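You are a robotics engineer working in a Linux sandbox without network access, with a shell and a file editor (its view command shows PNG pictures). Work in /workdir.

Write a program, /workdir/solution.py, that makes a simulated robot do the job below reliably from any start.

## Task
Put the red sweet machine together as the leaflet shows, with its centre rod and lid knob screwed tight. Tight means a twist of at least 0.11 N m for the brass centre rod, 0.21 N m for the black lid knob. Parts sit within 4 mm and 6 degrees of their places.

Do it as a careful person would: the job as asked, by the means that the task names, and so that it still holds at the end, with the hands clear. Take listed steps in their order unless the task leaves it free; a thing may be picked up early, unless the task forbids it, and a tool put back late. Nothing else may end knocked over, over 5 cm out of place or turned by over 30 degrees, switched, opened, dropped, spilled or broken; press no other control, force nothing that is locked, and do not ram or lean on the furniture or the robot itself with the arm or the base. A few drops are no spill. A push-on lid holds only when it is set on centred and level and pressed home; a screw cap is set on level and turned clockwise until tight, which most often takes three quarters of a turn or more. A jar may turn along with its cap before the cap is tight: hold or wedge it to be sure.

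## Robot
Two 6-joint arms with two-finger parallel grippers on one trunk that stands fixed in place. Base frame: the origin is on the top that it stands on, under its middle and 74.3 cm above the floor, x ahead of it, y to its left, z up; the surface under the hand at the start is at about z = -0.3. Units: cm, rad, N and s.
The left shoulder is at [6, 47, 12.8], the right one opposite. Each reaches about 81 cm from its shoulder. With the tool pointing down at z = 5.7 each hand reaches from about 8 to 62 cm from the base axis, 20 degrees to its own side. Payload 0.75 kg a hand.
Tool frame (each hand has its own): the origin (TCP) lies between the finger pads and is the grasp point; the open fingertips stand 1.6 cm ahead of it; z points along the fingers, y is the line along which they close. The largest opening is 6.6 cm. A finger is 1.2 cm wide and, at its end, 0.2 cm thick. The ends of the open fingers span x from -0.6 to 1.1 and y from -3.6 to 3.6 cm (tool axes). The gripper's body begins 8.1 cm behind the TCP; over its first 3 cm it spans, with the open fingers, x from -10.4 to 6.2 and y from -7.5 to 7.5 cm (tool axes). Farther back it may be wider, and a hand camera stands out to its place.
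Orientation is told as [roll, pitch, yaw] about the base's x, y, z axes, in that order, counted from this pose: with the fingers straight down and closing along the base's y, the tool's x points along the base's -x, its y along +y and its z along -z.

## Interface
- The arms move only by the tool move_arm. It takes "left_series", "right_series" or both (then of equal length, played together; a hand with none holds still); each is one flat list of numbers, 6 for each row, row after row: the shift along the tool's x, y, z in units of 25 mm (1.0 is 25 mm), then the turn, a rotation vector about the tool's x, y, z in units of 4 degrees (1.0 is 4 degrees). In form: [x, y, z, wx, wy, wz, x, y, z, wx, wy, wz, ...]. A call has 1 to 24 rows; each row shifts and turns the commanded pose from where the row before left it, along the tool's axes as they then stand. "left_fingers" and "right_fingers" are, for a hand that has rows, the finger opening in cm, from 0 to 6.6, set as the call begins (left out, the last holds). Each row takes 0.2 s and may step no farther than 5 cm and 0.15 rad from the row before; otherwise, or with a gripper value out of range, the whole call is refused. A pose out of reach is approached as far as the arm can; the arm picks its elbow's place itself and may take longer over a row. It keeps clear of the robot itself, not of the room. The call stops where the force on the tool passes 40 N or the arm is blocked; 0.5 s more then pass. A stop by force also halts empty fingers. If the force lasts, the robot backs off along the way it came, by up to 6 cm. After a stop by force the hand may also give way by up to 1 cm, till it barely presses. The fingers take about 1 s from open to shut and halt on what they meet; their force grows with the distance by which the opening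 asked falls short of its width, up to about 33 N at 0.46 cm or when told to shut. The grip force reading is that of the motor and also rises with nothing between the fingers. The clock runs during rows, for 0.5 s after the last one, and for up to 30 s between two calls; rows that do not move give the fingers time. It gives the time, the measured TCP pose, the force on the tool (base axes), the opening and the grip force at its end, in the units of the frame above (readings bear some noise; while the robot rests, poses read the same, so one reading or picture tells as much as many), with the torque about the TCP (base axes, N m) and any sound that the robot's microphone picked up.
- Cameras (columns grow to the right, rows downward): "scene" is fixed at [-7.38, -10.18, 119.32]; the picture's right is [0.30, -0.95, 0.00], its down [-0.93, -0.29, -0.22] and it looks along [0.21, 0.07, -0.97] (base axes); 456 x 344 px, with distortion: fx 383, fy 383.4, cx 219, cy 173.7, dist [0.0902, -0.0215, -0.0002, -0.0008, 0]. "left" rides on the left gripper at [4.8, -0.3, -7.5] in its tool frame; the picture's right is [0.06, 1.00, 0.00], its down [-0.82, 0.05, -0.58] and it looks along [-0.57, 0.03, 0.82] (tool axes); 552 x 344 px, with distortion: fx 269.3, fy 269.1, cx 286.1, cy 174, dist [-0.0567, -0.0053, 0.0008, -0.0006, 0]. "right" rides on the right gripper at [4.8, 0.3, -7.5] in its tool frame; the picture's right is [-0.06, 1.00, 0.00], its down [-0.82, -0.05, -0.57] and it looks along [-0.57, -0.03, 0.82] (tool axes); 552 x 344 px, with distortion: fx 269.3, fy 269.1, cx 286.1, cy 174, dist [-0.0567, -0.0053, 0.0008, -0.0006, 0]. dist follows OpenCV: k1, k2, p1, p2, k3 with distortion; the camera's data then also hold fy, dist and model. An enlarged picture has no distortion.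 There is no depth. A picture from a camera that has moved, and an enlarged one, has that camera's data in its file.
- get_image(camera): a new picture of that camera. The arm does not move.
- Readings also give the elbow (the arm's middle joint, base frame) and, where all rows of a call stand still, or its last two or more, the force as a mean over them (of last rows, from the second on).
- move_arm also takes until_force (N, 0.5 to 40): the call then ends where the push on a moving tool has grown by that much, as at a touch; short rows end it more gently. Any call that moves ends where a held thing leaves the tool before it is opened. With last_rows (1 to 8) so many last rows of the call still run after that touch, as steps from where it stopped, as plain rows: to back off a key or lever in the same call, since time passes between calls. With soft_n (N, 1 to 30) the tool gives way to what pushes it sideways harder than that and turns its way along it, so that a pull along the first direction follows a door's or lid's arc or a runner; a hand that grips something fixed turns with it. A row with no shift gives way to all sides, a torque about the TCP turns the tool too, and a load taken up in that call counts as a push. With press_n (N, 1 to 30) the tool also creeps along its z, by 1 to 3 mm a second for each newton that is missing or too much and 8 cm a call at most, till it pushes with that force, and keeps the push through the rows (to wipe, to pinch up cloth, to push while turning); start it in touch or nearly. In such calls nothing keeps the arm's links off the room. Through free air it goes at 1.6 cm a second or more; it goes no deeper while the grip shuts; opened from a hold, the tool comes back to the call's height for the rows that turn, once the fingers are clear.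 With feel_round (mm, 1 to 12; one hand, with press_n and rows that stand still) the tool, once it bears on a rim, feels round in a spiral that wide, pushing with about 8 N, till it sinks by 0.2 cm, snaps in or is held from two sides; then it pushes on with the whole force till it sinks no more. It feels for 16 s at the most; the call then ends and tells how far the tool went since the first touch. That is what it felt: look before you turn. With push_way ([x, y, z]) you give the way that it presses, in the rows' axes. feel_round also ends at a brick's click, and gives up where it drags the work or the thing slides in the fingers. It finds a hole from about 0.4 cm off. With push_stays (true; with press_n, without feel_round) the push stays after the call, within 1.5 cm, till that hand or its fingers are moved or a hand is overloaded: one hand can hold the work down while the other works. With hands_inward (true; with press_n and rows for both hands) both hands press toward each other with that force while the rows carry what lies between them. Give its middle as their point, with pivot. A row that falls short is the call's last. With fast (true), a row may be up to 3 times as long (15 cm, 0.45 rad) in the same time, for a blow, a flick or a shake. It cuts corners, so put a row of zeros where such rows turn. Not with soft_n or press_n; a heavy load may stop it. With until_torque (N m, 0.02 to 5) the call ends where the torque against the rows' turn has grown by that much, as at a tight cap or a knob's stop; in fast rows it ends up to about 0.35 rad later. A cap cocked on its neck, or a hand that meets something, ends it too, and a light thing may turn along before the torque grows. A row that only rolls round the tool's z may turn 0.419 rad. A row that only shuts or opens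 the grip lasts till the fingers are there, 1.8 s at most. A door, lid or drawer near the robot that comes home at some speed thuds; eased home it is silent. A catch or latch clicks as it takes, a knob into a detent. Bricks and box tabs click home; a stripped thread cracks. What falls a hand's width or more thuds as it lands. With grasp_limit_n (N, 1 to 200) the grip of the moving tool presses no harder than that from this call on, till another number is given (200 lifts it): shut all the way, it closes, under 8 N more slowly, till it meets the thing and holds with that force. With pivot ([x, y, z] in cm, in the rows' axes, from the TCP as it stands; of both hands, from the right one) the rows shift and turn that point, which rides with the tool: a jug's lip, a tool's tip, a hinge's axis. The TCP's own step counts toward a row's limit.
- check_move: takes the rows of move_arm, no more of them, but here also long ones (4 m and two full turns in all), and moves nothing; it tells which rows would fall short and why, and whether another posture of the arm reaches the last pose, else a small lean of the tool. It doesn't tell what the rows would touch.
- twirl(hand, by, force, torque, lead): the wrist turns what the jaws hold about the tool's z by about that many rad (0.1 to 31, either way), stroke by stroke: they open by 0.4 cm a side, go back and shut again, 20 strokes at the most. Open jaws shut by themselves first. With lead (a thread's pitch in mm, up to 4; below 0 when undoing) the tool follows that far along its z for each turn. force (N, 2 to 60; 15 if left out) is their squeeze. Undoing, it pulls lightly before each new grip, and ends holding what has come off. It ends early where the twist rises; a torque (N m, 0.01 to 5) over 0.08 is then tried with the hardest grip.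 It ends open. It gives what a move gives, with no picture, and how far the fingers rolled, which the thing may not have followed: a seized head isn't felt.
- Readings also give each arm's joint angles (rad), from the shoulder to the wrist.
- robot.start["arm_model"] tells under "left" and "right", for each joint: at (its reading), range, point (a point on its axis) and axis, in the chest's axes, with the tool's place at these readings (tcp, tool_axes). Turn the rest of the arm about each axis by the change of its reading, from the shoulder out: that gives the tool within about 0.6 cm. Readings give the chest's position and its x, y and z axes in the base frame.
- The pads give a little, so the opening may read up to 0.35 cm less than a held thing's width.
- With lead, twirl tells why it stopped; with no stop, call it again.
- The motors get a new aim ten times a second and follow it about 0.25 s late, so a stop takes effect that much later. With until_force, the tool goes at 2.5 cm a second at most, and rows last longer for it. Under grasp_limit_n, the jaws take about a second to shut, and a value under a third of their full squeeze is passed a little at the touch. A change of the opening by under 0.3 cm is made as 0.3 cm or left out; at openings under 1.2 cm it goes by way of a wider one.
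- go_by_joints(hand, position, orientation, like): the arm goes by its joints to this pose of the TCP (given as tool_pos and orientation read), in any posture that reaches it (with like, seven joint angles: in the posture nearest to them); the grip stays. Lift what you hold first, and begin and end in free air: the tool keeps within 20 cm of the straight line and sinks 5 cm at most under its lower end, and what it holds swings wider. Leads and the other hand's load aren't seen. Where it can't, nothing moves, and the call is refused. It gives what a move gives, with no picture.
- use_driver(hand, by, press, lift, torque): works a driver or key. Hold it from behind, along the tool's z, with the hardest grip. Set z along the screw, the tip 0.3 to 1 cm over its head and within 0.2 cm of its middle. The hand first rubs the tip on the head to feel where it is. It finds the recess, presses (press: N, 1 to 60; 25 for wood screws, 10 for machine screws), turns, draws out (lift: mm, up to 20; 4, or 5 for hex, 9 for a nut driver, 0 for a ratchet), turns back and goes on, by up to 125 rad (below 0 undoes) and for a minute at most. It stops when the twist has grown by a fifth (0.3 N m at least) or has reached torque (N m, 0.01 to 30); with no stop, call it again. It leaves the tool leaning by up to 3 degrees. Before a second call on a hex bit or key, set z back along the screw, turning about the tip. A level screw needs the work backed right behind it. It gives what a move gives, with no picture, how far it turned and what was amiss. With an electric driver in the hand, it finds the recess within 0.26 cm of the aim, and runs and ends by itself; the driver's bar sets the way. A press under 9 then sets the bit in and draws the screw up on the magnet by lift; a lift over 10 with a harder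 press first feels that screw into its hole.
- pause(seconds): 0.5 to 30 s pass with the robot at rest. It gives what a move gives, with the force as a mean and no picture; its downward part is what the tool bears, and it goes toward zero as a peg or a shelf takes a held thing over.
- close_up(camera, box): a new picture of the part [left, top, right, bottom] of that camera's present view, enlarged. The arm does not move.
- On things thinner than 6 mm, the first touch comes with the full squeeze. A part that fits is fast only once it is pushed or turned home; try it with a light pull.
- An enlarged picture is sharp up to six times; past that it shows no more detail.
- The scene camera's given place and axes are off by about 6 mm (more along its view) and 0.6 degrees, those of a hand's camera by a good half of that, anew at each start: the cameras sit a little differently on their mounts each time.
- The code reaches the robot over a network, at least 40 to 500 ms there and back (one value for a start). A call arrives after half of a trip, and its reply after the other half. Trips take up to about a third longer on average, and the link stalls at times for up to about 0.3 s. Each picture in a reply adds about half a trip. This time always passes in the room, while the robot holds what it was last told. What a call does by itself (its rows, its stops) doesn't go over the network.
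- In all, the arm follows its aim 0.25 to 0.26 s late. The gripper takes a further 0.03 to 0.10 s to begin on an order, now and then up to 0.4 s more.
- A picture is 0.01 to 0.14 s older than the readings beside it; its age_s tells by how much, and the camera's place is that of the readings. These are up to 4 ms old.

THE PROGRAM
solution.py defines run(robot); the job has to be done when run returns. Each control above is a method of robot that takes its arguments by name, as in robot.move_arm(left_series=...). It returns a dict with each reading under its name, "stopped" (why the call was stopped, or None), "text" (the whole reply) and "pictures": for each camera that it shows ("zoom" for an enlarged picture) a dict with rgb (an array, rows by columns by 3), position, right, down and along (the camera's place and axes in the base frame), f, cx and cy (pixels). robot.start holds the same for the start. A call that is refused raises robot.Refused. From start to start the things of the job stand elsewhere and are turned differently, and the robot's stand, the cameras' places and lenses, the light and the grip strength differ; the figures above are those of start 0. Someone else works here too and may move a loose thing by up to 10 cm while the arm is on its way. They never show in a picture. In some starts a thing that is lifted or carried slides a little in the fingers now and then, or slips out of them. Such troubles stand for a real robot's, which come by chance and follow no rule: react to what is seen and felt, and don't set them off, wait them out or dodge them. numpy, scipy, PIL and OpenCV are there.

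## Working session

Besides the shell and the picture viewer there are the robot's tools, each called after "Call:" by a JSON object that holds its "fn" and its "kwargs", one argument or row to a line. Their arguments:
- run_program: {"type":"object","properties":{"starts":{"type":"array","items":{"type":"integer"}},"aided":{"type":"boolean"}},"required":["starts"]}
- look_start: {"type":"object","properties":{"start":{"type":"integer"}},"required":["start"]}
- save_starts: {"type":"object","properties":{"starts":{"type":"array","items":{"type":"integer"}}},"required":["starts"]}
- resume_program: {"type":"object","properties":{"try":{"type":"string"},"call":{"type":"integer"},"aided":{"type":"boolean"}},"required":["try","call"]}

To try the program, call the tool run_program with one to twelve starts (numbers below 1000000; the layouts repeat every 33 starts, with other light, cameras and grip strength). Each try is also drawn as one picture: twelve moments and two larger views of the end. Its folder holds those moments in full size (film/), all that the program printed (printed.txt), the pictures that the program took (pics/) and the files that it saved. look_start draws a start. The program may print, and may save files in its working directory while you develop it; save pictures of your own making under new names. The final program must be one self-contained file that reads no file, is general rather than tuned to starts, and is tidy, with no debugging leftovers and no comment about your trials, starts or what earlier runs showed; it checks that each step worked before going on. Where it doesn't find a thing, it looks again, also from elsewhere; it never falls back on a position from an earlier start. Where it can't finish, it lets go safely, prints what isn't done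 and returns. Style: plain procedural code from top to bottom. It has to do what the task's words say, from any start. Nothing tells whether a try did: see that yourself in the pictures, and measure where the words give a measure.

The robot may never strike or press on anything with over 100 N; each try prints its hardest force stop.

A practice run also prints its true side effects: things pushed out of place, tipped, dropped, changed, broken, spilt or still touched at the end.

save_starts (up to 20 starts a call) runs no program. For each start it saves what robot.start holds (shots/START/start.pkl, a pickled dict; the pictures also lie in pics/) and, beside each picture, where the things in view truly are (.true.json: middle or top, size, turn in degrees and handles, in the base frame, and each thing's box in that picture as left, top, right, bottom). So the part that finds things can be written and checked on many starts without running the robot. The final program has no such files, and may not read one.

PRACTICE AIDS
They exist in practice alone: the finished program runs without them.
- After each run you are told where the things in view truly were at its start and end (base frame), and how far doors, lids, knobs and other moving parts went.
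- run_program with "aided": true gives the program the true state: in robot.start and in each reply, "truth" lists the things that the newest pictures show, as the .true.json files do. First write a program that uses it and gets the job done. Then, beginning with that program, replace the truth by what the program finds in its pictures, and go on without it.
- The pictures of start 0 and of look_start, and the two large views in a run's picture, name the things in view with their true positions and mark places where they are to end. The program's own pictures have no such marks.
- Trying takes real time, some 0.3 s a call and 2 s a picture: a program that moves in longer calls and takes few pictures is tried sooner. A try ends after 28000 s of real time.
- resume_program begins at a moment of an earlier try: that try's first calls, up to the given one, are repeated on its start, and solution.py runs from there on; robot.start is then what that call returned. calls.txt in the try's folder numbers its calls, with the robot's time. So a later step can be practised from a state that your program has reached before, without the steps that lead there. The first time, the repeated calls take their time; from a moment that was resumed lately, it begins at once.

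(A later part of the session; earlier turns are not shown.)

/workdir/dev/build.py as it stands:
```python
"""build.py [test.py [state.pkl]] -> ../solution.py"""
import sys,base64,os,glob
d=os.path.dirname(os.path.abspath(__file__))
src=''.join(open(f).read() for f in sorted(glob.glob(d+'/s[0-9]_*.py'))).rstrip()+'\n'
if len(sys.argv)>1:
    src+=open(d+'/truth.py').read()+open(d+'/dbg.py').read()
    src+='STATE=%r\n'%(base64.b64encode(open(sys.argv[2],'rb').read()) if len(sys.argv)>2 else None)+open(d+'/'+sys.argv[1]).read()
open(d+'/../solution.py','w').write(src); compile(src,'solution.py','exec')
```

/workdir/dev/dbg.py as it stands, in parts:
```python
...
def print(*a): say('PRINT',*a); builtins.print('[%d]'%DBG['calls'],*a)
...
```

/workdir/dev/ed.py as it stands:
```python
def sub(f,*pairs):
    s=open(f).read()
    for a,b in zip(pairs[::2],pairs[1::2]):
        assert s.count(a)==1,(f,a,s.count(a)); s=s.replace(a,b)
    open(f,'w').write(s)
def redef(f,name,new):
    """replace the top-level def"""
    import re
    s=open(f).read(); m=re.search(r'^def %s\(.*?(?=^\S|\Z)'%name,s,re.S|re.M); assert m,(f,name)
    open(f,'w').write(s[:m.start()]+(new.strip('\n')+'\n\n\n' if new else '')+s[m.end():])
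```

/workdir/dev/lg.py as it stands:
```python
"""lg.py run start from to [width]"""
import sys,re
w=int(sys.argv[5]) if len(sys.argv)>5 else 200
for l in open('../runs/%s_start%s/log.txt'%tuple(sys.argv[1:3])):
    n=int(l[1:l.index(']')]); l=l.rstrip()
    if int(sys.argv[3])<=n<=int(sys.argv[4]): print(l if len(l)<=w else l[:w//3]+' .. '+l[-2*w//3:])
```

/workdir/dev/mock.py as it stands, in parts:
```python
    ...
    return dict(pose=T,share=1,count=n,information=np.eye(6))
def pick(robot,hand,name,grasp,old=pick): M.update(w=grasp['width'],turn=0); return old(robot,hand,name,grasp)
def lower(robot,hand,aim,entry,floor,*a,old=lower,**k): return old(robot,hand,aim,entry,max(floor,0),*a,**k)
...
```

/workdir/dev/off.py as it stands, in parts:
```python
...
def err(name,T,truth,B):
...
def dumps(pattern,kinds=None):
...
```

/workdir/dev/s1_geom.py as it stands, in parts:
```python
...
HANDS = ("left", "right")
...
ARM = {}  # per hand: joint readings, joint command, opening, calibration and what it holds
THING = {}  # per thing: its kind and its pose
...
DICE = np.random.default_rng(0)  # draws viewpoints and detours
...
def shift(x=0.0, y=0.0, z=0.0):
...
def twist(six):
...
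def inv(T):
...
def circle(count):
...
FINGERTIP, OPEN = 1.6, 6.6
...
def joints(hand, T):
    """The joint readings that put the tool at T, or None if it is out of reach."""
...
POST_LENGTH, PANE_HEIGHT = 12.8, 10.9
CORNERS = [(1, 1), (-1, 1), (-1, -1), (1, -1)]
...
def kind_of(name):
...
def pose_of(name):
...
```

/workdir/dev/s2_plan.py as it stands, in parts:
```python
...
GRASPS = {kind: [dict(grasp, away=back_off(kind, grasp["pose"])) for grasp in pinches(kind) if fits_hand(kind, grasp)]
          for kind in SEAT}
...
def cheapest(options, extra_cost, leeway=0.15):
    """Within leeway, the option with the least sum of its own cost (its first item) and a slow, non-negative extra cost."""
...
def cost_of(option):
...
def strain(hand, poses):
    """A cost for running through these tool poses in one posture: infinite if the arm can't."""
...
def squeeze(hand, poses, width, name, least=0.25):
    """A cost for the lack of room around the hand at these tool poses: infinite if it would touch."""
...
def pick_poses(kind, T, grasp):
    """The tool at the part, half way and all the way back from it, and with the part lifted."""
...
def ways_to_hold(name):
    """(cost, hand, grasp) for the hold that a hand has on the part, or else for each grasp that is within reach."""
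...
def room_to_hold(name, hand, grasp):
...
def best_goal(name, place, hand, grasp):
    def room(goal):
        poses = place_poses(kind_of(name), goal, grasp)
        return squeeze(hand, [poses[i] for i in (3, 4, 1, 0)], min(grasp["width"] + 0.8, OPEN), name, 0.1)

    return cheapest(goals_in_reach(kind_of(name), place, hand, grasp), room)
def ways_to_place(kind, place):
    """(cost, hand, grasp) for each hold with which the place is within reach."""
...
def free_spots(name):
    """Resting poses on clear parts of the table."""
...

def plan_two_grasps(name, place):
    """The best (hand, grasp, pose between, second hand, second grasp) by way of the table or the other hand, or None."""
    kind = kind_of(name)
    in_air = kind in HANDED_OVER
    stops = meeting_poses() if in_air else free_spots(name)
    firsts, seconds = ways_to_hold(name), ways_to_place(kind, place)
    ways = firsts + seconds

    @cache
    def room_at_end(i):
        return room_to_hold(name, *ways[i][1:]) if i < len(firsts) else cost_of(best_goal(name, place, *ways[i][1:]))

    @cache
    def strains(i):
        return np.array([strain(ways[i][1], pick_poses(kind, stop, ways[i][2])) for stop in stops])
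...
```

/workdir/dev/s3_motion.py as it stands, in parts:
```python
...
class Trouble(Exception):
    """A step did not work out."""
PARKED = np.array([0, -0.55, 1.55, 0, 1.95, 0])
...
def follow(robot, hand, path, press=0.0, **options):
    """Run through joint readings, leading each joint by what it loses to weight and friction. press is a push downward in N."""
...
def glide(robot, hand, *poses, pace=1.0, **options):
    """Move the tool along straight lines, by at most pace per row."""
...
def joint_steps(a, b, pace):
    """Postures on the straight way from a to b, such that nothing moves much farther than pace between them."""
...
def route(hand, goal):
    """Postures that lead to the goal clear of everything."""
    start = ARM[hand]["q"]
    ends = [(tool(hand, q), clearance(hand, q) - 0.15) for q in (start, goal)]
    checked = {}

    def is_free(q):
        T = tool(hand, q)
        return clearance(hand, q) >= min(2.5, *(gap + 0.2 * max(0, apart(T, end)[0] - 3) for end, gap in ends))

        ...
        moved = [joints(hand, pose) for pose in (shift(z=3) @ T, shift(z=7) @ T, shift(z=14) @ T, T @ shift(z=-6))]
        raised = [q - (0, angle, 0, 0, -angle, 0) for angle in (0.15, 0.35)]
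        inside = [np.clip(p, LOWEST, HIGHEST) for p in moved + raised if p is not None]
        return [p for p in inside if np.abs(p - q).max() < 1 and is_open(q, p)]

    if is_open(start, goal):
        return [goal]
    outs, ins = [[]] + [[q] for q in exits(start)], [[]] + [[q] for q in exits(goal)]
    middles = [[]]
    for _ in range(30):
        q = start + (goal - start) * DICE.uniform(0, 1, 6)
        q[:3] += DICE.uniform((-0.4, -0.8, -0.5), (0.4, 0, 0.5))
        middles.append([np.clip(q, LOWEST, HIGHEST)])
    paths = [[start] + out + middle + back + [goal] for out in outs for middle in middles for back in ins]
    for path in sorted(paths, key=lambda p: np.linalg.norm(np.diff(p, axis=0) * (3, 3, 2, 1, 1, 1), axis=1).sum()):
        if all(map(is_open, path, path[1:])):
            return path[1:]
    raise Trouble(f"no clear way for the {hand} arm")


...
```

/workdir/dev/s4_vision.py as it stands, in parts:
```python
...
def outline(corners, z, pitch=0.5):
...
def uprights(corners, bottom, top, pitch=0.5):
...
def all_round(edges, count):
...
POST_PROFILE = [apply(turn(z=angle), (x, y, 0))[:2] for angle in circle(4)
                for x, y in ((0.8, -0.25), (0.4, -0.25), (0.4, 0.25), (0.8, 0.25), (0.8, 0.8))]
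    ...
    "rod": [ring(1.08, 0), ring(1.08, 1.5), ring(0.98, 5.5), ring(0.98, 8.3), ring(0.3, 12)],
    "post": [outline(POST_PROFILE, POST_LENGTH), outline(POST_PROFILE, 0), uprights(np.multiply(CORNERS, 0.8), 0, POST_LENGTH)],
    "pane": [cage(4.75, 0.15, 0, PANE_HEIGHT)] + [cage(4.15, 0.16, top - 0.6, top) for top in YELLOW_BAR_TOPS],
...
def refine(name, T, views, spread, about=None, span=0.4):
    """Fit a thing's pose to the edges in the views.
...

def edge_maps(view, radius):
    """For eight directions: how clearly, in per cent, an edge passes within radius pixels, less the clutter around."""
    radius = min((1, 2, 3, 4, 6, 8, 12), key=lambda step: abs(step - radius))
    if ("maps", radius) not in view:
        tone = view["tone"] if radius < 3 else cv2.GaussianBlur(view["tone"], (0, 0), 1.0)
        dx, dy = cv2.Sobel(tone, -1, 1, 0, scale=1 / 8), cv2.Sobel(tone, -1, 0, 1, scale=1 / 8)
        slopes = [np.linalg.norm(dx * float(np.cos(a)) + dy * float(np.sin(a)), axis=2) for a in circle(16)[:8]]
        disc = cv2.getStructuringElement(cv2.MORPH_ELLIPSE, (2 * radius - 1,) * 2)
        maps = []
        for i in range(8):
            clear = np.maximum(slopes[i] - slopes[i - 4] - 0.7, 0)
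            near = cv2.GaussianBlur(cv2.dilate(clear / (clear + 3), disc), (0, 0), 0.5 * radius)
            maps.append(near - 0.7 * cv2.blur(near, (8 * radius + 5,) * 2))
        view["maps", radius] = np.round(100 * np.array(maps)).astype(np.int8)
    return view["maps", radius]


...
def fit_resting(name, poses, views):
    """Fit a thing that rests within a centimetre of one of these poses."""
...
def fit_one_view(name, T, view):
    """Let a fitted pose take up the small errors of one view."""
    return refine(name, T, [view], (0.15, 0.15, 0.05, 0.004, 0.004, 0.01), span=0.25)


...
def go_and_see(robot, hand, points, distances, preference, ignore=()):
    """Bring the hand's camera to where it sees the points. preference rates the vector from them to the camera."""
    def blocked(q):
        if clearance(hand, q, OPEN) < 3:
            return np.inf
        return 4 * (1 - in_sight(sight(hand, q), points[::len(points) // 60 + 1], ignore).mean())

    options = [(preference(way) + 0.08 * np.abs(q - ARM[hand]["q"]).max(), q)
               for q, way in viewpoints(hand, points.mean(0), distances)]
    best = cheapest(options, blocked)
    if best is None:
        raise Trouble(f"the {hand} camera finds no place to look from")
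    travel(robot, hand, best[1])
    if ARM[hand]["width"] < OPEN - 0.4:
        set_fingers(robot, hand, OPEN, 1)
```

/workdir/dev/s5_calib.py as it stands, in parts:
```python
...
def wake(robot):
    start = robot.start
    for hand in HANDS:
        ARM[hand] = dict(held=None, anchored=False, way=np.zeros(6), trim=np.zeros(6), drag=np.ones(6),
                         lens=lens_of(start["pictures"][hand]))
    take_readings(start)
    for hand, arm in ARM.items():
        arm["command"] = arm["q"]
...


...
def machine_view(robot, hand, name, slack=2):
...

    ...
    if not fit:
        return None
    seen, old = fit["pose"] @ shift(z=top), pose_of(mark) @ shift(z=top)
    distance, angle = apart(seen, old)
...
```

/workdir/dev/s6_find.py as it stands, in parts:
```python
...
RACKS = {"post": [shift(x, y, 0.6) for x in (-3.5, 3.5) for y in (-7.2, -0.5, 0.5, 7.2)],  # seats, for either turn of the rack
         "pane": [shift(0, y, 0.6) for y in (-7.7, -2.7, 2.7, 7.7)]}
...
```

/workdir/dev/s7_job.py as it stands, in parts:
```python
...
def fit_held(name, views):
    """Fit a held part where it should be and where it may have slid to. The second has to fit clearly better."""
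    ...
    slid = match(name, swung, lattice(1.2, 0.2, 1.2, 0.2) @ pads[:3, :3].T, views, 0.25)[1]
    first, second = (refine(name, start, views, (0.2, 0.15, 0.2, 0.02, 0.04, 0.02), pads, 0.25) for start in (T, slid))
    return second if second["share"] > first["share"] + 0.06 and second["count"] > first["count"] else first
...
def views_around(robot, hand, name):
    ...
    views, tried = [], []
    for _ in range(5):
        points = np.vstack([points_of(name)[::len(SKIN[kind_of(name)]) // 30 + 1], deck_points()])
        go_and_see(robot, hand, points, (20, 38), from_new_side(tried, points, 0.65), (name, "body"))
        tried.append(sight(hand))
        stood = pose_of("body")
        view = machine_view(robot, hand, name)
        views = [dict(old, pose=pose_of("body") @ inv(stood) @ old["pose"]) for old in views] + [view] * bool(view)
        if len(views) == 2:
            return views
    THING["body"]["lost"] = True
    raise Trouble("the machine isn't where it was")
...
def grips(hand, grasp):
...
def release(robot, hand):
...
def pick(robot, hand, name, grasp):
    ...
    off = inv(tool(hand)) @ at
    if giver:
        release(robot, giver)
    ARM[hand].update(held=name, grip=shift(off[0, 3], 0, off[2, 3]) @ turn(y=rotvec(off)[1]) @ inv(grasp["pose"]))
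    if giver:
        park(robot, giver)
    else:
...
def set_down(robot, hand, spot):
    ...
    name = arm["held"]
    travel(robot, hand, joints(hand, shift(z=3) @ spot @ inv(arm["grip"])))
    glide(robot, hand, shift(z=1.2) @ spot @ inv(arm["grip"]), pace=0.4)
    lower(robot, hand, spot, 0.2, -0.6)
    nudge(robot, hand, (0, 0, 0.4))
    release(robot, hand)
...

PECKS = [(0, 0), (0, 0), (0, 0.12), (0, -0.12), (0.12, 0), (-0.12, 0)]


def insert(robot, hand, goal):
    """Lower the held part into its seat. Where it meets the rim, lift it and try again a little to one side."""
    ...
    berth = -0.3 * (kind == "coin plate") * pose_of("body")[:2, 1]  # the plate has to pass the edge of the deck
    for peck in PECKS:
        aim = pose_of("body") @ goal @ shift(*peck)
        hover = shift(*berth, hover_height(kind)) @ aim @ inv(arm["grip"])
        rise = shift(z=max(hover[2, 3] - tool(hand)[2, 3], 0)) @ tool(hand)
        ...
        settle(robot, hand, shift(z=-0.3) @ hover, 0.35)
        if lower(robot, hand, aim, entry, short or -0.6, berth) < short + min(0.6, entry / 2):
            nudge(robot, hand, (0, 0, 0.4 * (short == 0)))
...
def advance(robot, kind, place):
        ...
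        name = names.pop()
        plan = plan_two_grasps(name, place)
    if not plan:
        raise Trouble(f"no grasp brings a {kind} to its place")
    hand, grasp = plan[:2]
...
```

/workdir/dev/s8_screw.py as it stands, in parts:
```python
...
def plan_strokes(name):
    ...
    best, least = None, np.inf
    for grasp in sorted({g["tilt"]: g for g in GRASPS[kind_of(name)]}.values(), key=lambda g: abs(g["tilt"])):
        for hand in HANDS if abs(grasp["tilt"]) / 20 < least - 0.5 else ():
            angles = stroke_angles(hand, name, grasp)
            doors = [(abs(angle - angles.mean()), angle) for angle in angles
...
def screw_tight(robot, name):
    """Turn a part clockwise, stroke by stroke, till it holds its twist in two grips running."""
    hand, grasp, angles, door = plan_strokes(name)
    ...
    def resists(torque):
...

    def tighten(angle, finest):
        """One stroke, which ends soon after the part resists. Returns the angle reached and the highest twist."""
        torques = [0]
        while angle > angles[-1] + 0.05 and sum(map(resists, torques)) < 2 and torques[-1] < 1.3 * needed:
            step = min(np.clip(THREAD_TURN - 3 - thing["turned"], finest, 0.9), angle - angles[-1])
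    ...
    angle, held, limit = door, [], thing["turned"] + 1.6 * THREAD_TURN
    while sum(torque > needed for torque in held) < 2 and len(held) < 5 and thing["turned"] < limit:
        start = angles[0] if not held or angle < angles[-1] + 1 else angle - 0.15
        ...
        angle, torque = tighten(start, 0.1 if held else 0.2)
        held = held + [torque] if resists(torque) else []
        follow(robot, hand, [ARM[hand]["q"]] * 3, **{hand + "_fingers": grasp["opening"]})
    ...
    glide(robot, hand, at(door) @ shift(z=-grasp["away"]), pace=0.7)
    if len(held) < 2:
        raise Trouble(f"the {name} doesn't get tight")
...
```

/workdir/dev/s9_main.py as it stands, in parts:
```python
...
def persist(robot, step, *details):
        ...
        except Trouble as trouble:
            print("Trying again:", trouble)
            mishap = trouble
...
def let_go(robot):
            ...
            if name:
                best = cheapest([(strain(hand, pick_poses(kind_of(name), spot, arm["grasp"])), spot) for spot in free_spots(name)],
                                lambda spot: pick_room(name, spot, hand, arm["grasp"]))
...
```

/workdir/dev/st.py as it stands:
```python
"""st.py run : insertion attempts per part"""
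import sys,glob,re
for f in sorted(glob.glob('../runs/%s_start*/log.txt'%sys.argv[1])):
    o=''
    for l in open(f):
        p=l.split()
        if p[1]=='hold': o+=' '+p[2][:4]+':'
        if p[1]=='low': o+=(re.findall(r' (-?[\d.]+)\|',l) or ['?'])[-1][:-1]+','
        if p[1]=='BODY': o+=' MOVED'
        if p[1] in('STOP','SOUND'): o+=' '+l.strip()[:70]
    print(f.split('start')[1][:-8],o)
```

View /workdir/pics/m.png

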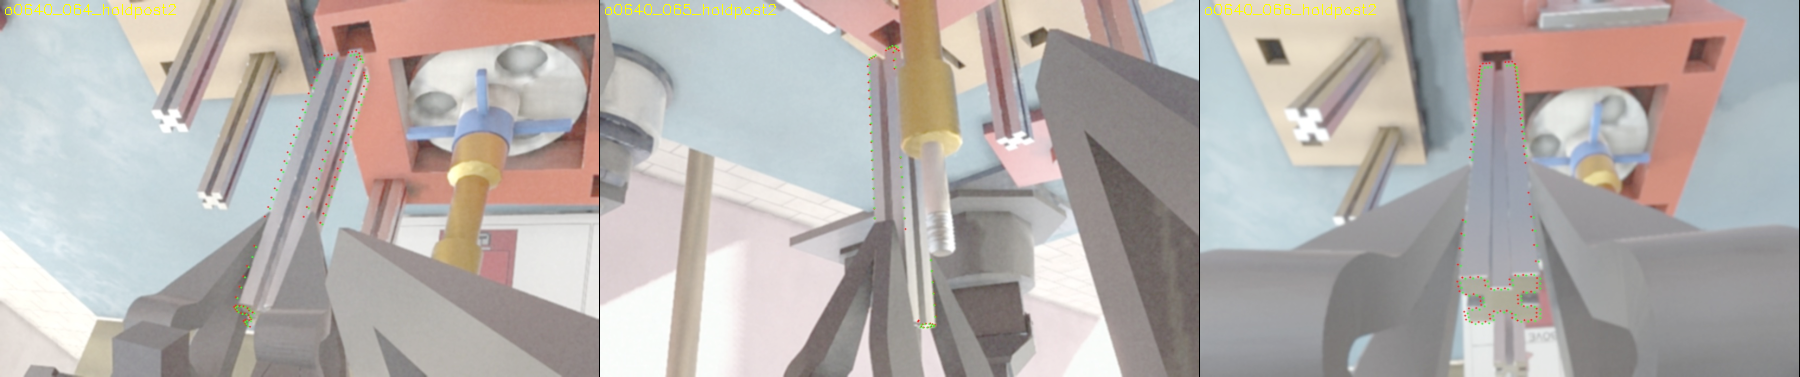

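```bash
cd /workdir/dev; cat > sc.py <<'E'
import sys,glob,re
for f in sorted(glob.glob('../runs/%s_start*/log.txt'%sys.argv[1])):
    cur=None;out=[]
    for l in open(f):
        p=l.split()
        if p[1]=='SCREW': cur=[' '.join(p[2:])]; out.append(cur)
        if p[1]=='stroke': cur.append(p[2]+': '+' '.join(re.findall(r'(-?\d+)\(',l)[-9:]))
    for c in out: print(f.split('start')[1][:-8],c[0],'|',' | '.join(c[1:][-4:]))
E
python3 sc.py 034
```

```text
39 rod left 0 58 | 17.1: 5 4 4 3 3 5 5 | 22.8: 3 1 5 5 2 5 5 6 4 | 25.3: 6 3 7 1 3 4 7 13 22 | 25.4: 24
41 rod left 8 58 | 22.8: 5 6 3 7 4 5 5 4 5 | 25.3: 9 2 3 6 9 10 8 12 16 | 25.4: 21 | 25.5: 20
41 knob left 8 34 | 23.1: 6 10 8 8 11 3 9 10 6 | 25.0: 10 11 10 6 4 6 2 22 16 | 25.3: 10 20 26 | 25.6: 8 32 39
45 rod left 0 57 | 16.8: 0 4 6 3 7 7 5 | 22.4: 3 5 1 5 3 4 5 3 5 | 25.3: 5 0 3 9 5 6 6 14 20 | 25.5: 18 21
45 knob left 0 58 | 25.5: 6 4 7 0 3 16 10 10 20 | 25.7: 22 21 | 25.9: 30 25 | 26.3: -7 13 31 34
47 rod left 8 51 | 20.0: 9 6 3 6 2 5 | 25.0: 7 1 6 6 4 0 5 3 5 | 25.4: 10 9 13 17 | 25.5: 21
48 rod left 0 58 | 17.1: 6 6 5 5 6 -1 2 | 22.8: 4 8 2 4 6 5 3 10 2 | 25.1: 8 6 6 4 3 5 10 16 23 | 25.3: 16 24
48 knob left 0 57 | 22.4: 5 7 6 7 7 5 6 6 6 | 25.1: 7 8 -1 3 4 8 9 21 20 | 25.3: 22 27 | 25.5: 28 28
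51 rod left 0 58 | 17.1: -2 5 6 5 1 1 1 | 22.8: 0 4 5 8 6 7 6 5 0 | 25.1: -2 5 1 4 2 4 8 19 22 | 25.2: 21
51 knob left 0 57 | 11.2: 1 10 3 4 1 1 1 | 16.8: 4 9 0 -3 1 1 1 | 21.6: 5 5 5 3 13 18 28 | 24.1: 8 4 -1 2 3 7 1 4 54
55 rod left 0 57 | 22.4: 3 7 3 5 4 7 7 9 3 | 24.9: 9 7 3 6 4 2 4 11 16 | 25.1: 16 20 | 25.2: 22
55 knob left 0 57 | 16.8: 9 7 6 7 9 5 4 | 22.4: 6 7 6 9 9 10 8 7 3 | 25.9: 5 5 5 7 8 12 13 30 31 | 26.0: 36
```

```bash
cd /workdir/dev; grep -E "stroke|SCREW" ../runs/034_start51/log.txt | tail -7 | cut -c1-420; python3 - <<'E'
import numpy as np
np.set_printoptions(suppress=True,linewidth=200,precision=2)
M=np.loadtxt('../runs/034_start51/motion.txt')
for r in M[(M[:,0]>1228)&(M[:,0]<1290)]:
    if not 1262<r[0]<1280: print(int(r[0]),(1000*(r[10:16]-r[4:10])).round().astype(int),r[15].round(2),r[28:31].round(),r[31:34])
E
```

```text
[493]   stroke 25.2 21(-10 -3 -9)
[1187] SCREW knob left 0 57
[1215]   stroke 5.6 2(1 0 23) 3(2 2 24) 0(6 5 24) 2(10 0 26) 4(7 -4 26) 7(0 -3 28) 4(0 -2 27)
[1228]   stroke 11.2 1(-15 1 21) 10(-12 5 21) 3(-6 2 23) 4(-5 0 23) 1(-8 -6 25) 1(-11 -5 26) 1(-12 -4 25)
[1241]   stroke 16.8 4(-15 2 17) 9(-14 6 20) 0(-7 3 20) -3(-7 0 21) 1(-6 -3 22) 1(-12 -4 25) 1(-13 -4 24)
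[1256]   stroke 21.6 5(-12 4 26) 5(-5 6 27) 5(-1 3 29) 3(0 0 30) 13(-3 -3 31) 18(-3 -6 29) 28(-3 -6 28)
[1286]   stroke 24.1 0(-4 0 16) 2(-4 0 16) 6(-4 0 16) 6(-4 0 16) 4(-4 0 17) 2(-4 0 17) 2(-5 1 17) 1(-5 2 17) 1(-4 1 17) 1(-4 2 18) 4(-4 3 19) 3(-3 3 19) 7(-2 2 18) 3(-4 5 20) 6(-4 5 20) 4(-4 6 21) 8(-3 6 21) 4(-2 5 21) -1(-2 5 21) 2(-1 6 22) 3(-1 6 22) 7(0 5 22) 1(0 5 22) 4(0 6 22) 54(1 5 22)
1231 [ -2  -5  61   6 -33   3] -2.8 [ 2. -4.  3.] [ 0.21 -0.04  0.01]
1232 [ -2 -15  79   6 -43   1] -2.8 [-4. 16. -8.] [-0.27 -0.02 -0.04]
1233 [ -2 -15  79   6 -43   1] -2.8 [-1.  4.  0.] [ 0.13  0.06 -0.04]
1234 [ -2 -26  35   4 -37 -12] -1.9 [-1.  6. 10.] [-0.28  0.01  0.04]
1235 [ -1 -28  39   3 -44 -12] -1.0 [  3. -11.  17.] [0.45 0.17 0.09]
1236 [ -4 -24  32   4 -41  -9] -0.1 [  5. -17.  22.] [0.31 0.3  0.  ]
1237 [ -6 -22  31   4 -38 -10] 0.8 [ 1. -6. 14.] [-0.3   0.12 -0.03]
1238 [ -6 -24  34   4 -37 -10] 1.7 [-2.  6. 10.] [-0.42 -0.05  0.01]
1239 [ -5 -27  39   4 -37 -11] 2.6 [ 0. -3. 14.] [-0.1   0.07  0.01]
1240 [ -5 -26  37   6 -35 -10] 2.8 [ 1. -4. 15.] [-0.19  0.07  0.01]
1241 [-18 -11  30   5 -28   4] 2.81 [  1. -15.  20.] [ 0.38 -0.11 -0.07]
1244 [ -2  -6  60   8 -32   4] -2.8 [0. 2. 2.] [ 0.26 -0.03  0.  ]
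1245 [  0 -10  66   7 -36   4] -2.8 [-3. 16. -8.] [-0.26 -0.12  0.  ]
1246 [  1 -10  67   7 -37   5] -2.8 [-1.  5. -2.] [ 0.01 -0.07  0.03]
1247 [  0  -9  67   7 -37   4] -2.81 [-2.  8. -4.] [-0.15 -0.13 -0.03]
1248 [  0  -9  67   7 -36   2] -2.81 [ 3. -7.  7.] [ 0.29  0.03 -0.03]
1249 [ -5 -26  36   3 -37  -5] -1.9 [  3. -12.  21.] [0.42 0.17 0.05]
1250 [ -2 -25  35   3 -38 -12] -1.0 [  4. -15.  22.] [0.46 0.24 0.05]
1251 [ -4 -21  30   4 -35  -9] -0.1 [ 0. -2. 13.] [-0.05 -0.12  0.05]
1252 [ -5 -21  30   4 -35 -10] 0.8 [  3. -14.  21.] [0.29 0.15 0.03]
1253 [ -5 -22  31   4 -34 -15] 1.69 [  4. -14.  20.] [0.41 0.21 0.13]
1254 [ -6 -22  31   6 -32 -20] 1.89 [  1. -12.  21.] [0.3  0.1  0.18]
1255 [ -5 -19  26   6 -28 -41] 1.97 [  3. -15.  23.] [0.47 0.07 0.29]
1256 [ -3  -4  39   9 -20   0] 1.97 [ 1. -3.  5.] [ 0.29 -0.03  0.  ]
1258 [ -2  -5  57   8 -29   6] -2.79 [-2. 10. -4.] [ 0.02 -0.06  0.03]
1259 [ -1  -9  65   8 -34   8] -2.79 [-2. 10. -5.] [-0.25 -0.12  0.  ]
1260 [ -3  -8  64   7 -34  -3] -2.8 [-3. 14. -1.] [-0.28 -0.06 -0.03]
1261 [ -4 -23  28   4 -33 -12] -2.7 [  4. -16.  23.] [0.21 0.   0.  ]
1262 [ -4 -25  30   4 -35 -13] -2.61 [ 0. -1. 14.] [-0.24 -0.11  0.02]
1280 [ -3 -23  30   3 -35 -12] -0.8 [  5. -15.  24.] [0.47 0.24 0.02]
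1281 [ -3 -24  32   4 -36 -10] -0.7 [  3. -14.  24.] [0.49 0.23 0.03]
1282 [ -3 -25  33   3 -37  -9] -0.6 [ 0. -2. 12.] [-0.04 -0.06  0.07]
1283 [ -3 -24  33   3 -37  -8] -0.5 [ 3. -7. 18.] [0.13 0.02 0.01]
1284 [ -3 -25  34   3 -38 -12] -0.4 [  4. -11.  17.] [ 0.09 -0.01  0.04]
1285 [ -4 -23  30   4 -34 -61] -0.35 [-3.  3. 11.] [ 0.17 -0.17  0.54]
1286 [-21 -14  29   0 -28  15] -0.33 [  0. -15.  20.] [ 0.55 -0.21 -0.05]
1287 [-19 -18  60   1 -31 -14] -0.01 [-3. -1.  7.] [0.26 0.1  0.03]
1288 [ -7 -36 122   4 -59  -1] 0.01 [ -5.  16. -10.] [-0.21 -0.12 -0.01]
1289 [  3  14  40  -6 -18  -3] -1.15 [  0. -10.   7.] [0.25 0.12 0.09]
```

```bash
cd /workdir/dev
cat > a.py <<'E'
from ed import *
# A, B
sub('s4_vision.py','''outline(POST_PROFILE, 0), uprights(np.multiply(CORNERS, 0.8), 0, POST_LENGTH)],''',
'''outline(POST_PROFILE, 0), uprights(np.multiply(CORNERS, 0.8), 0, POST_LENGTH),
             all_round(uprights([(0.8, -0.25), (0.8, 0.25)], 0, POST_LENGTH, 1), 4)],''',
'''def edge_maps(view, radius):''','''def refine_around(name, T, views, spread, about=None):
    """Refine from T and from a little aside of it, since a fit may cling to a neighbouring edge."""
    starts = [T] + [shift(0.22 * np.cos(angle), 0.22 * np.sin(angle)) @ T for angle in circle(5)]
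    fits = [refine(name, start, views, spread, about, 0.25) for start in starts]
    return max(fits, key=lambda fit: fit["share"] + 0.05 * (fit is fits[0]))


def edge_maps(view, radius):''',
"refine(name, T, [view], (0.15, 0.15, 0.05, 0.004, 0.004, 0.01), span=0.25)","refine_around(name, T, [view], (0.15, 0.15, 0.05, 0.004, 0.004, 0.01))")
sub('s7_job.py',"refine(name, start, views, (0.2, 0.15, 0.2, 0.02, 0.04, 0.02), pads, 0.25)","refine_around(name, start, views, (0.2, 0.15, 0.2, 0.02, 0.04, 0.02), pads)")
E
python3 a.py; cat > v1.py <<'E'
"""v1.py pattern lab [old] : refit dumps, store errors"""
exec(open('off.py').read())
if len(sys.argv)>3:
    for f in ('s4_vision.py','s7_job.py'): exec(open('old/'+f).read())
R={}; lab=sys.argv[2]; t0=time.time()
for f,name,views,truth,B in dumps(sys.argv[1]+'/d*_'+lab):
    if lab=='held': r=fit_held(name,views); s=[r['share']]*2
    else:
        T=fit_resting(name,THING[name]['poses'],views)['pose']; rs=[fit_one_view(name,T,v) for v in views]; r=rs[-1]; s=[rs[0]['share'],r['share']]
    R.setdefault(kind_of(name),[]).append(np.r_[err(name,r['pose'],truth,B),min(s),sum(s)/2])
    if lab=='rest' and min(s)<.6: print(f,name,R[kind_of(name)][-1])
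for k,v in R.items():
    v=np.array(v); v=v[np.abs(v[:,:3]).max(1)<1.5]
    if len(v): print('%-10s'%k,len(v),'rms',np.sqrt((v[:,:3]**2).mean(0)).round(3).tolist(),'max',np.abs(v[:,:3]).max(0),'share',v[:,3:].mean(0),v[:,3:].min(0))
print(int(time.time()-t0),'s')
E
export OMP_NUM_THREADS=1; python3 v1.py '034*' held old > o1.txt & python3 v1.py '034*' held > o2.txt; wait; cat o1.txt o2.txt
```

```text
coin plate 7 rms [0.064, 0.061, 0.084] max [0.13 0.1  0.15] share [0.8 0.8] [0.73 0.73]
wheel      9 rms [0.063, 0.017, 0.064] max [0.1  0.03 0.11] share [0.78 0.78] [0.64 0.64]
stirrer    7 rms [0.052, 0.039, 0.073] max [0.09 0.06 0.14] share [0.77 0.77] [0.71 0.71]
rod        7 rms [0.042, 0.049, 0.073] max [0.06 0.08 0.11] share [0.75 0.75] [0.67 0.67]
post       29 rms [0.061, 0.059, 0.054] max [0.12 0.12 0.14] share [0.83 0.83] [0.66 0.66]
pane       32 rms [0.085, 0.047, 0.24] max [0.22 0.11 0.9 ] share [0.75 0.75] [0.6 0.6]
lid        5 rms [0.072, 0.062, 0.08] max [0.14 0.1  0.14] share [0.87 0.87] [0.82 0.82]
knob       5 rms [0.076, 0.057, 0.04] max [0.14 0.1  0.08] share [0.76 0.76] [0.72 0.72]
47 s
coin plate 7 rms [0.065, 0.061, 0.084] max [0.13 0.1  0.15] share [0.8 0.8] [0.73 0.73]
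wheel      9 rms [0.063, 0.017, 0.064] max [0.1  0.03 0.11] share [0.78 0.78] [0.66 0.66]
stirrer    7 rms [0.052, 0.039, 0.073] max [0.09 0.06 0.14] share [0.77 0.77] [0.71 0.71]
rod        7 rms [0.042, 0.049, 0.073] max [0.06 0.08 0.11] share [0.75 0.75] [0.67 0.67]
post       29 rms [0.061, 0.059, 0.054] max [0.12 0.12 0.14] share [0.81 0.81] [0.66 0.66]
pane       32 rms [0.098, 0.046, 0.076] max [0.24 0.1  0.17] share [0.76 0.76] [0.58 0.58]
lid        5 rms [0.071, 0.062, 0.079] max [0.14 0.1  0.14] share [0.86 0.86] [0.8 0.8]
knob       5 rms [0.077, 0.057, 0.039] max [0.14 0.1  0.08] share [0.77 0.77] [0.72 0.72]
81 s
```

```bash
cd /workdir/dev; cp old/s7_job.py .; export OMP_NUM_THREADS=1; python3 v1.py '033_start39' rest > o1.txt & python3 v1.py '034*' rest > o2.txt; wait; cat o2.txt; grep "_rest" o1.txt | awk '{print $(NF-1),$NF}' | tr -d ']' | sort -k2 -n | tail -6
```

```text
034/39/d0096_rest post 2 [-0.03  0.14  0.03  0.57  0.62]
post rack  7 rms [0.112, 0.138, 0.067] max [0.23 0.19 0.13] share [0.79 0.84] [0.74 0.81]
post       84 rms [0.158, 0.188, 0.105] max [0.37 0.67 0.24] share [0.81 0.83] [0.57 0.62]
pane rack  8 rms [0.101, 0.214, 0.064] max [0.2  0.42 0.11] share [0.93 0.94] [0.85 0.88]
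pane       78 rms [0.145, 0.192, 0.085] max [0.37 0.56 0.26] share [0.81 0.84] [0.63 0.66]
lid        17 rms [0.145, 0.223, 0.074] max [0.43 0.32 0.2 ] share [0.94 0.95] [0.83 0.89]
wheel      21 rms [0.124, 0.15, 0.071] max [0.21 0.32 0.16] share [0.77 0.79] [0.72 0.74]
rod        35 rms [0.126, 0.102, 0.064] max [0.31 0.26 0.16] share [0.77 0.79] [0.67 0.67]
coin plate 25 rms [0.137, 0.197, 0.061] max [0.23 0.33 0.13] share [0.85 0.88] [0.7 0.7]
stirrer    21 rms [0.155, 0.132, 0.095] max [0.27 0.24 0.18] share [0.84 0.87] [0.75 0.79]
knob       27 rms [0.149, 0.152, 0.081] max [0.36 0.38 0.19] share [0.74 0.77] [0.63 0.67]
61 s
0.36 0.36
0.31 0.37
0.32 0.37
0.31 0.39
0.35 0.45
0.58 0.65
```

```bash
cd /workdir/dev; cat > a.py <<'E'
from ed import *
# C
sub('s3_motion.py','''    middles = [[]]
''','''    middles = [[], [PARKED], ARM[hand]["trail"]]
''','''    raise Trouble(f"no clear way for the {hand} arm")
''','''    return None
''','"""Postures that lead to the goal clear of everything."""','"""Postures that lead to the goal clear of everything, or None."""')
redef('s3_motion.py','travel','''
def travel(robot, hand, goal, stops=None):
    """Go to a posture through free air, by these stops if its route is known."""
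    arm = ARM[hand]
    if goal is None:
        raise Trouble(f"a pose is out of the {hand} arm's reach")
    if np.abs(goal - arm["q"]).max() < 0.02:
        return
    stops = stops or route(hand, goal)
    if not stops:
        raise Trouble(f"no clear way for the {hand} arm")
    starts, path = [arm["q"]] + stops[:-1], []
    arm["trail"] = [] if goal is PARKED else starts[::-1] + arm["trail"][:8]
    for a, b in zip(starts, stops):
        steps = joint_steps(a, b, 3.0 if arm["held"] else 3.4)
        path += [(2 * a + steps[0]) / 3] + steps[:-1] + [(2 * b + ([a] + steps)[-2]) / 3, b]
    follow(robot, hand, path)
''')
sub('s5_calib.py',"dict(held=None, anchored=False, way","dict(held=None, anchored=False, trail=[], way")
sub('s4_vision.py','''    best = cheapest(options, blocked)
    if best is None:
        raise Trouble(f"the {hand} camera finds no place to look from")
    travel(robot, hand, best[1])
''','''    for _ in range(5):
        best = cheapest(options, blocked)
        stops = best and route(hand, best[1])
        if stops or not best:
            break
        options = [option for option in options if np.abs(option[1] - best[1])[:3].max() > 0.3]
    if not stops:
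        raise Trouble(f"the {hand} camera finds no place to look from")
    travel(robot, hand, best[1], stops)
''')
# D
sub('s2_plan.py','''        return squeeze(hand, [poses[i] for i in (3, 4, 1, 0)], min(grasp["width"] + 0.8, OPEN), name, 0.1)
''','''        return max(squeeze(hand, poses[3:], min(grasp["width"] + 0.8, OPEN), name, 0.1),
                   squeeze(hand, [poses[i] for i in (3, 1, 0)], grasp["width"] - 0.1, name, 0.15))
''')
# F
redef('s2_plan.py','plan_two_grasps',open('s2_plan.py').read().split('\n\n\ndef plan_two_grasps')[1].join(['def plan_two_grasps',''])
 .replace('''the other hand, or None."""''','''the other hand, or None.

    Without a place, any second grasp will do.
    """''')
 .replace('''    firsts, seconds = ways_to_hold(name), ways_to_place(kind, place)
''','''    firsts = ways_to_hold(name)
    seconds = [(g["cost"], hand, g) for hand in HANDS for g in GRASPS[kind]] if place is None else ways_to_place(kind, place)
''').replace('''        return room_to_hold(name, *ways[i][1:]) if i < len(firsts) else cost_of(best_goal(name, place, *ways[i][1:]))
''','''        if i < len(firsts):
            return room_to_hold(name, *ways[i][1:])
        return 0 if place is None else cost_of(best_goal(name, place, *ways[i][1:]))
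'''))
sub('s7_job.py','''        plan = plan_two_grasps(name, place)
''','''        plan = plan_two_grasps(name, place)
    plan = plan or plan_two_grasps(name, None)
''',
# G, E
'''PECKS = [(0, 0), (0, 0), (0, 0.12), (0, -0.12), (0.12, 0), (-0.12, 0)]


''','',
'''    for peck in PECKS:
        aim = pose_of("body") @ goal @ shift(*peck)
''','''    low_enough = 3 if kind == "pane" else short + min(0.6, entry / 2)  # from there it slides home by itself
    for scatter in (0, 0.03, 0.07):
        aim = pose_of("body") @ goal @ shift(*DICE.normal(0, scatter, 2))
''',"berth) < short + min(0.6, entry / 2):","berth) < low_enough:")
E
python3 a.py; sed -n '/^def plan_two_grasps/,$p' s2_plan.py | head -24
```

```text
def plan_two_grasps(name, place):
    """The best (hand, grasp, pose between, second hand, second grasp) by way of the table or the other hand, or None.

    Without a place, any second grasp will do.
    """
    kind = kind_of(name)
    in_air = kind in HANDED_OVER
    stops = meeting_poses() if in_air else free_spots(name)
    firsts = ways_to_hold(name)
    seconds = [(g["cost"], hand, g) for hand in HANDS for g in GRASPS[kind]] if place is None else ways_to_place(kind, place)
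    ways = firsts + seconds

    @cache
    def room_at_end(i):
        if i < len(firsts):
            return room_to_hold(name, *ways[i][1:])
        return 0 if place is None else cost_of(best_goal(name, place, *ways[i][1:]))

    @cache
    def strains(i):
        return np.array([strain(ways[i][1], pick_poses(kind, stop, ways[i][2])) for stop in stops])

    def room_between(stop, holds):
        cost = sum(pick_room(name, stop, hand, grasp, 2.5 if in_air else 0.6) for _, hand, grasp in holds)
```

```bash
cd /workdir/dev; cat > a.py <<'E'
from ed import *
sub('s8_screw.py','''key=lambda g: abs(g["tilt"])):
''','''key=lambda g: abs(g["tilt"])):
        grasp = dict(grasp, pose=shift(z=0.4) @ grasp["pose"])  # the fingers creep down as they press and turn
''',
'''till it holds its twist in two grips running."""''','''till it holds its twist at once in each new grip."""''',
'''    def tighten(angle, finest):
        """One stroke, which ends soon after the part resists. Returns the angle reached and the highest twist."""
        torques = [0]
        while angle > angles[-1] + 0.05 and sum(map(resists, torques)) < 2 and torques[-1] < 1.3 * needed:''',
'''    def tighten(angle, finest):
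        """One stroke, which ends soon after the part resists. Returns the angle reached and the highest twist."""
        torques = [0]
        while angle > angles[-1] + 0.05 and sum(map(resists, torques)) < 3 and torques[-1] < 1.3 * needed:''',
'''    while sum(torque > needed for torque in held) < 2 and len(held) < 5 and thing["turned"] < limit:''',
'''    while sum(torque > 1.15 * needed for torque in held[1:]) < 2 and len(held) < 7 and thing["turned"] < limit:''',
'''        held = held + [torque] if resists(torque) else []''','''        held = held * int(start - angle < 0.85) + [torque] if resists(torque) else []''',
'''    if len(held) < 2:''','''    if len(held) < 3 or max(held) < needed:''')
sub('s7_job.py','''    if giver:
        release(robot, giver)
    ARM''','''    if giver:
        release(robot, giver)
    else:
        THING[name]["home"] = pose_of(name)
    ARM''',
'''    travel(robot, hand, joints(hand, shift(z=3) @ spot @ inv(arm["grip"])))
    glide(robot, hand, shift(z=1.2) @ spot @ inv(arm["grip"]), pace=0.4)
    lower(robot, hand, spot, 0.2, -0.6)
''','''    entry = 2 if kind_of(name) in RACKS else 0.2
    travel(robot, hand, joints(hand, shift(z=3 + entry / 2) @ spot @ inv(arm["grip"])))
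    glide(robot, hand, shift(z=1 + entry) @ spot @ inv(arm["grip"]), pace=0.4)
    lower(robot, hand, spot, entry, -0.6)
''')
sub('s9_main.py','''                best = cheapest([(strain(hand, pick_poses(kind_of(name), spot, arm["grasp"])), spot) for spot in free_spots(name)],''',
'''                spots = [THING[name]["home"]] + free_spots(name)
                best = cheapest([(strain(hand, pick_poses(kind_of(name), spot, arm["grasp"])), spot) for spot in spots],''')
E
python3 a.py; export OMP_NUM_THREADS=1; sed -i 's/^def pick(robot,hand,name,grasp,old=pick): M.update/def pick(robot,hand,name,grasp,old=pick): M["picks"]=M.get("picks","")+" %s%s%d"%(name[:2],hand[0].upper(),grasp["tilt"]); M.update/; s/M\[.pics.\],.pics %.0fs.%(time.time()-t0)/M.pop("picks")/' mock.py; python3 mock.py $(seq 0 2 32) > o1.txt & python3 mock.py $(seq 1 2 32) > o2.txt; wait; cat o1.txt o2.txt | grep -v -E "held a twist|is assembled" | awk '/^start/{printf "\n%s:",$2; next}{printf " %s;",$0}' | sed 's/Trying again://g; s/  */ /g; s/[0-9]* calls [0-9]* rows//' | cut -c1-260
```

```text
Still running in the background as job /tmp/bash_jobs.1000/00516ae8ef01 (pid 17564).
```

```bash
cat /tmp/bash_jobs.1000/00516ae8ef01/stdout | sort -n; cat /tmp/bash_jobs.1000/00516ae8ef01/stderr | tail
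```

```text
0:  coR16 whR0 stL-8 roR-8 poR16 poR0 poR0 poR0 paL-35 paL35 paL-35 paR-25 paL25 liR8 knR0;
1:  coL-45 whL0 stL0 roL16 poR-55 poL35 poR-35 poR-65 poL0 paL16 paL16 paL0 paL0 liR55 knL0;
2:  coR-16 whL0 stL0 roR-16 poR8 poR35 poR16 poR0 paL-45 paR-25 paL16 paL0 paL8 liR25 knR16;
3:  coR-8 whR0 stL-35 roL35 poR0 poR0 poR0 poR0 paR25 paR-35 paR-35 paR45 liR0 knR0;
4:  coL0 whL0 stL0 roR25 poR16 poR-45 poR35 poR8 paL35 paL25 paL8 paL8 liR35 knL8;
5:  coR-35 whL8 stL0 roR0 poR0 poR0 poR8 poR0 paL16 paL16 paL-35 paR-25 paL16 liR8 knR0;
6:  coL45 whL0 stL8 roR-25 poL16 poL16 poL35 poR8 paL-35 paL25 paL0 paL8 liR35 knL0;
7: no clear way for the right arm;  coR-45 whR8 stL16 roR0 poR0 poR0 poR0 poR0 paR45 paL-45 paL35 paL-35 paR-25 paR-25 liR0 knR0;
8:  coR-25 coL8 whL0 stL8 roL8 poR-25 poR16 poR-55 poR35 paL35 paL35 paL8 paL8 liR35 knR35;
9:  coR8 whL0 stL0 roR8 poR0 poR25 poR16 poR0 paL35 paL-35 paR-25 paL16 paL16 liR16 knR16;
10:  coL8 whL0 stL0 roL8 poR0 poR0 poR16 poR16 paL-35 paR25 paL8 paL8 paL0 liR16 knR-8;
11:  coR8 whL8 stL0 roR16 poR16 poR35 poR25 poR0 paL-55 paL35 paL16 paL16 liR25 knL16;
12:  coL-8 whL0 stL0 roL8 poR-25 poL55 poR45 poR16 paL8 paL8 paL0 paL0 liR45 knR45;
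13:  coL-45 whL0 stL-16 roL16 poL8 poL8 poL25 poR0 paL25 paL0 paL0 paL0 liR25 knL0;
14:  coR-16 coL8 whL0 stL0 roR-25 poR-25 poR8 poL35 poR35 paL-45 paL25 paL8 paL16 liR-35 knL-8;
15:  coL-35 whL0 stL0 roL8 poL16 poL35 poL25 poR16 paL25 paL16 paL0 paL0 liR35 knL35;
16:  coR-8 coL0 whL0 stR25 roL25 poL16 poL16 poL35 poR16 paL-35 paL16 paL0 paL8 liR45 knL-35;
17:  coR45 coR-8 whL0 stL8 roR-16 poR8 poR35 poR16 poR0 paL-55 paL25 paL16 paL16 liR25 knR25;
18:  coR0 whL0 stR0 roR8 poR8 poR0 poR0 poR16 paL0 paL16 paL16 paL-35 paR25 liR-8 knR-8;
19:  coR-35 coL0 whL0 stL0 roL8 poL35 poR16 poR16 poR-45 paL0 paL0 paL0 paL0 liR35 knR35;
20:  coR-25 whL0 stL0 roR-16 poR8 poR35 poR16 poR0 paL25 paL-55 paL16 paL16 liR16 knL16;
21:  coR-8 whL0 stL0 roR-16 poR0 poR25 poR25 poR0 paL25 paL25 paL0 paR25 liR25 knR-25;
22:  coL0 whL0 stL0 roR8 poR8 poR25 poR0 poR0 paL-45 paL16 paL0 paL8 liR8 knR8;
23:  coR25 whL0 stL0 roR-16 poR8 poR35 poR16 poR0 paL-45 paL25 paL8 paL8 liR16 knR16;
24: no clear way for the right arm;  coR8 whL0 stL-16 roR-8 poR8 poR0 poR0 poR8 paL16 paL25 paL16 paL-35 paR-25 paR-25 liR0 knL16;
25:  coR8 whL0 stL0 roL8 poR8 poR35 poR16 poR0 paL-55 paL16 paL8 paL8 liR16 knL8;
26:  coL-16 whL0 stL0 roL16 poR8 poL25 poR25 poR0 paL-35 paL25 paL8 paL8 liR25 knR-25;
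27:  coR8 whL8 stL-8 roR-16 poR8 poL35 poR16 poR0 paL35 paL-35 paR-35 paL25 paL25 liR25 knR25;
28:  coR-25 coR8 whL0 stR8 roR16 poR8 poR35 poR25 poR0 paL-35 paL8 paL8 paL0 liR25 knR25;
29:  coR-35 coL8 whL0 stL0 roL16 poR16 poR8 poR-45 poR35 paL-45 paL25 paL8 paL8 liR35 knR35;
30:  coR8 whL8 stL8 roR16 poR35 poR8 poR16 poR0 paL-45 paL25 paL25 paL-35 paR-25 liR16 knR16;
31:  coR8 whL0 stL0 roL8 poR25 poL45 poR35 poR8 paL-35 paL8 paL0 paL0 liR35 knR25;
32:  coR55 coL0 whR-25 stL0 roL16 poL8 poL25 poL25 poR8 paL16 paL8 paL0 paL0 liR35 knL-8;
```

```bash
cd /workdir/dev; python3 build.py none.py
```

```text
(no output)
```

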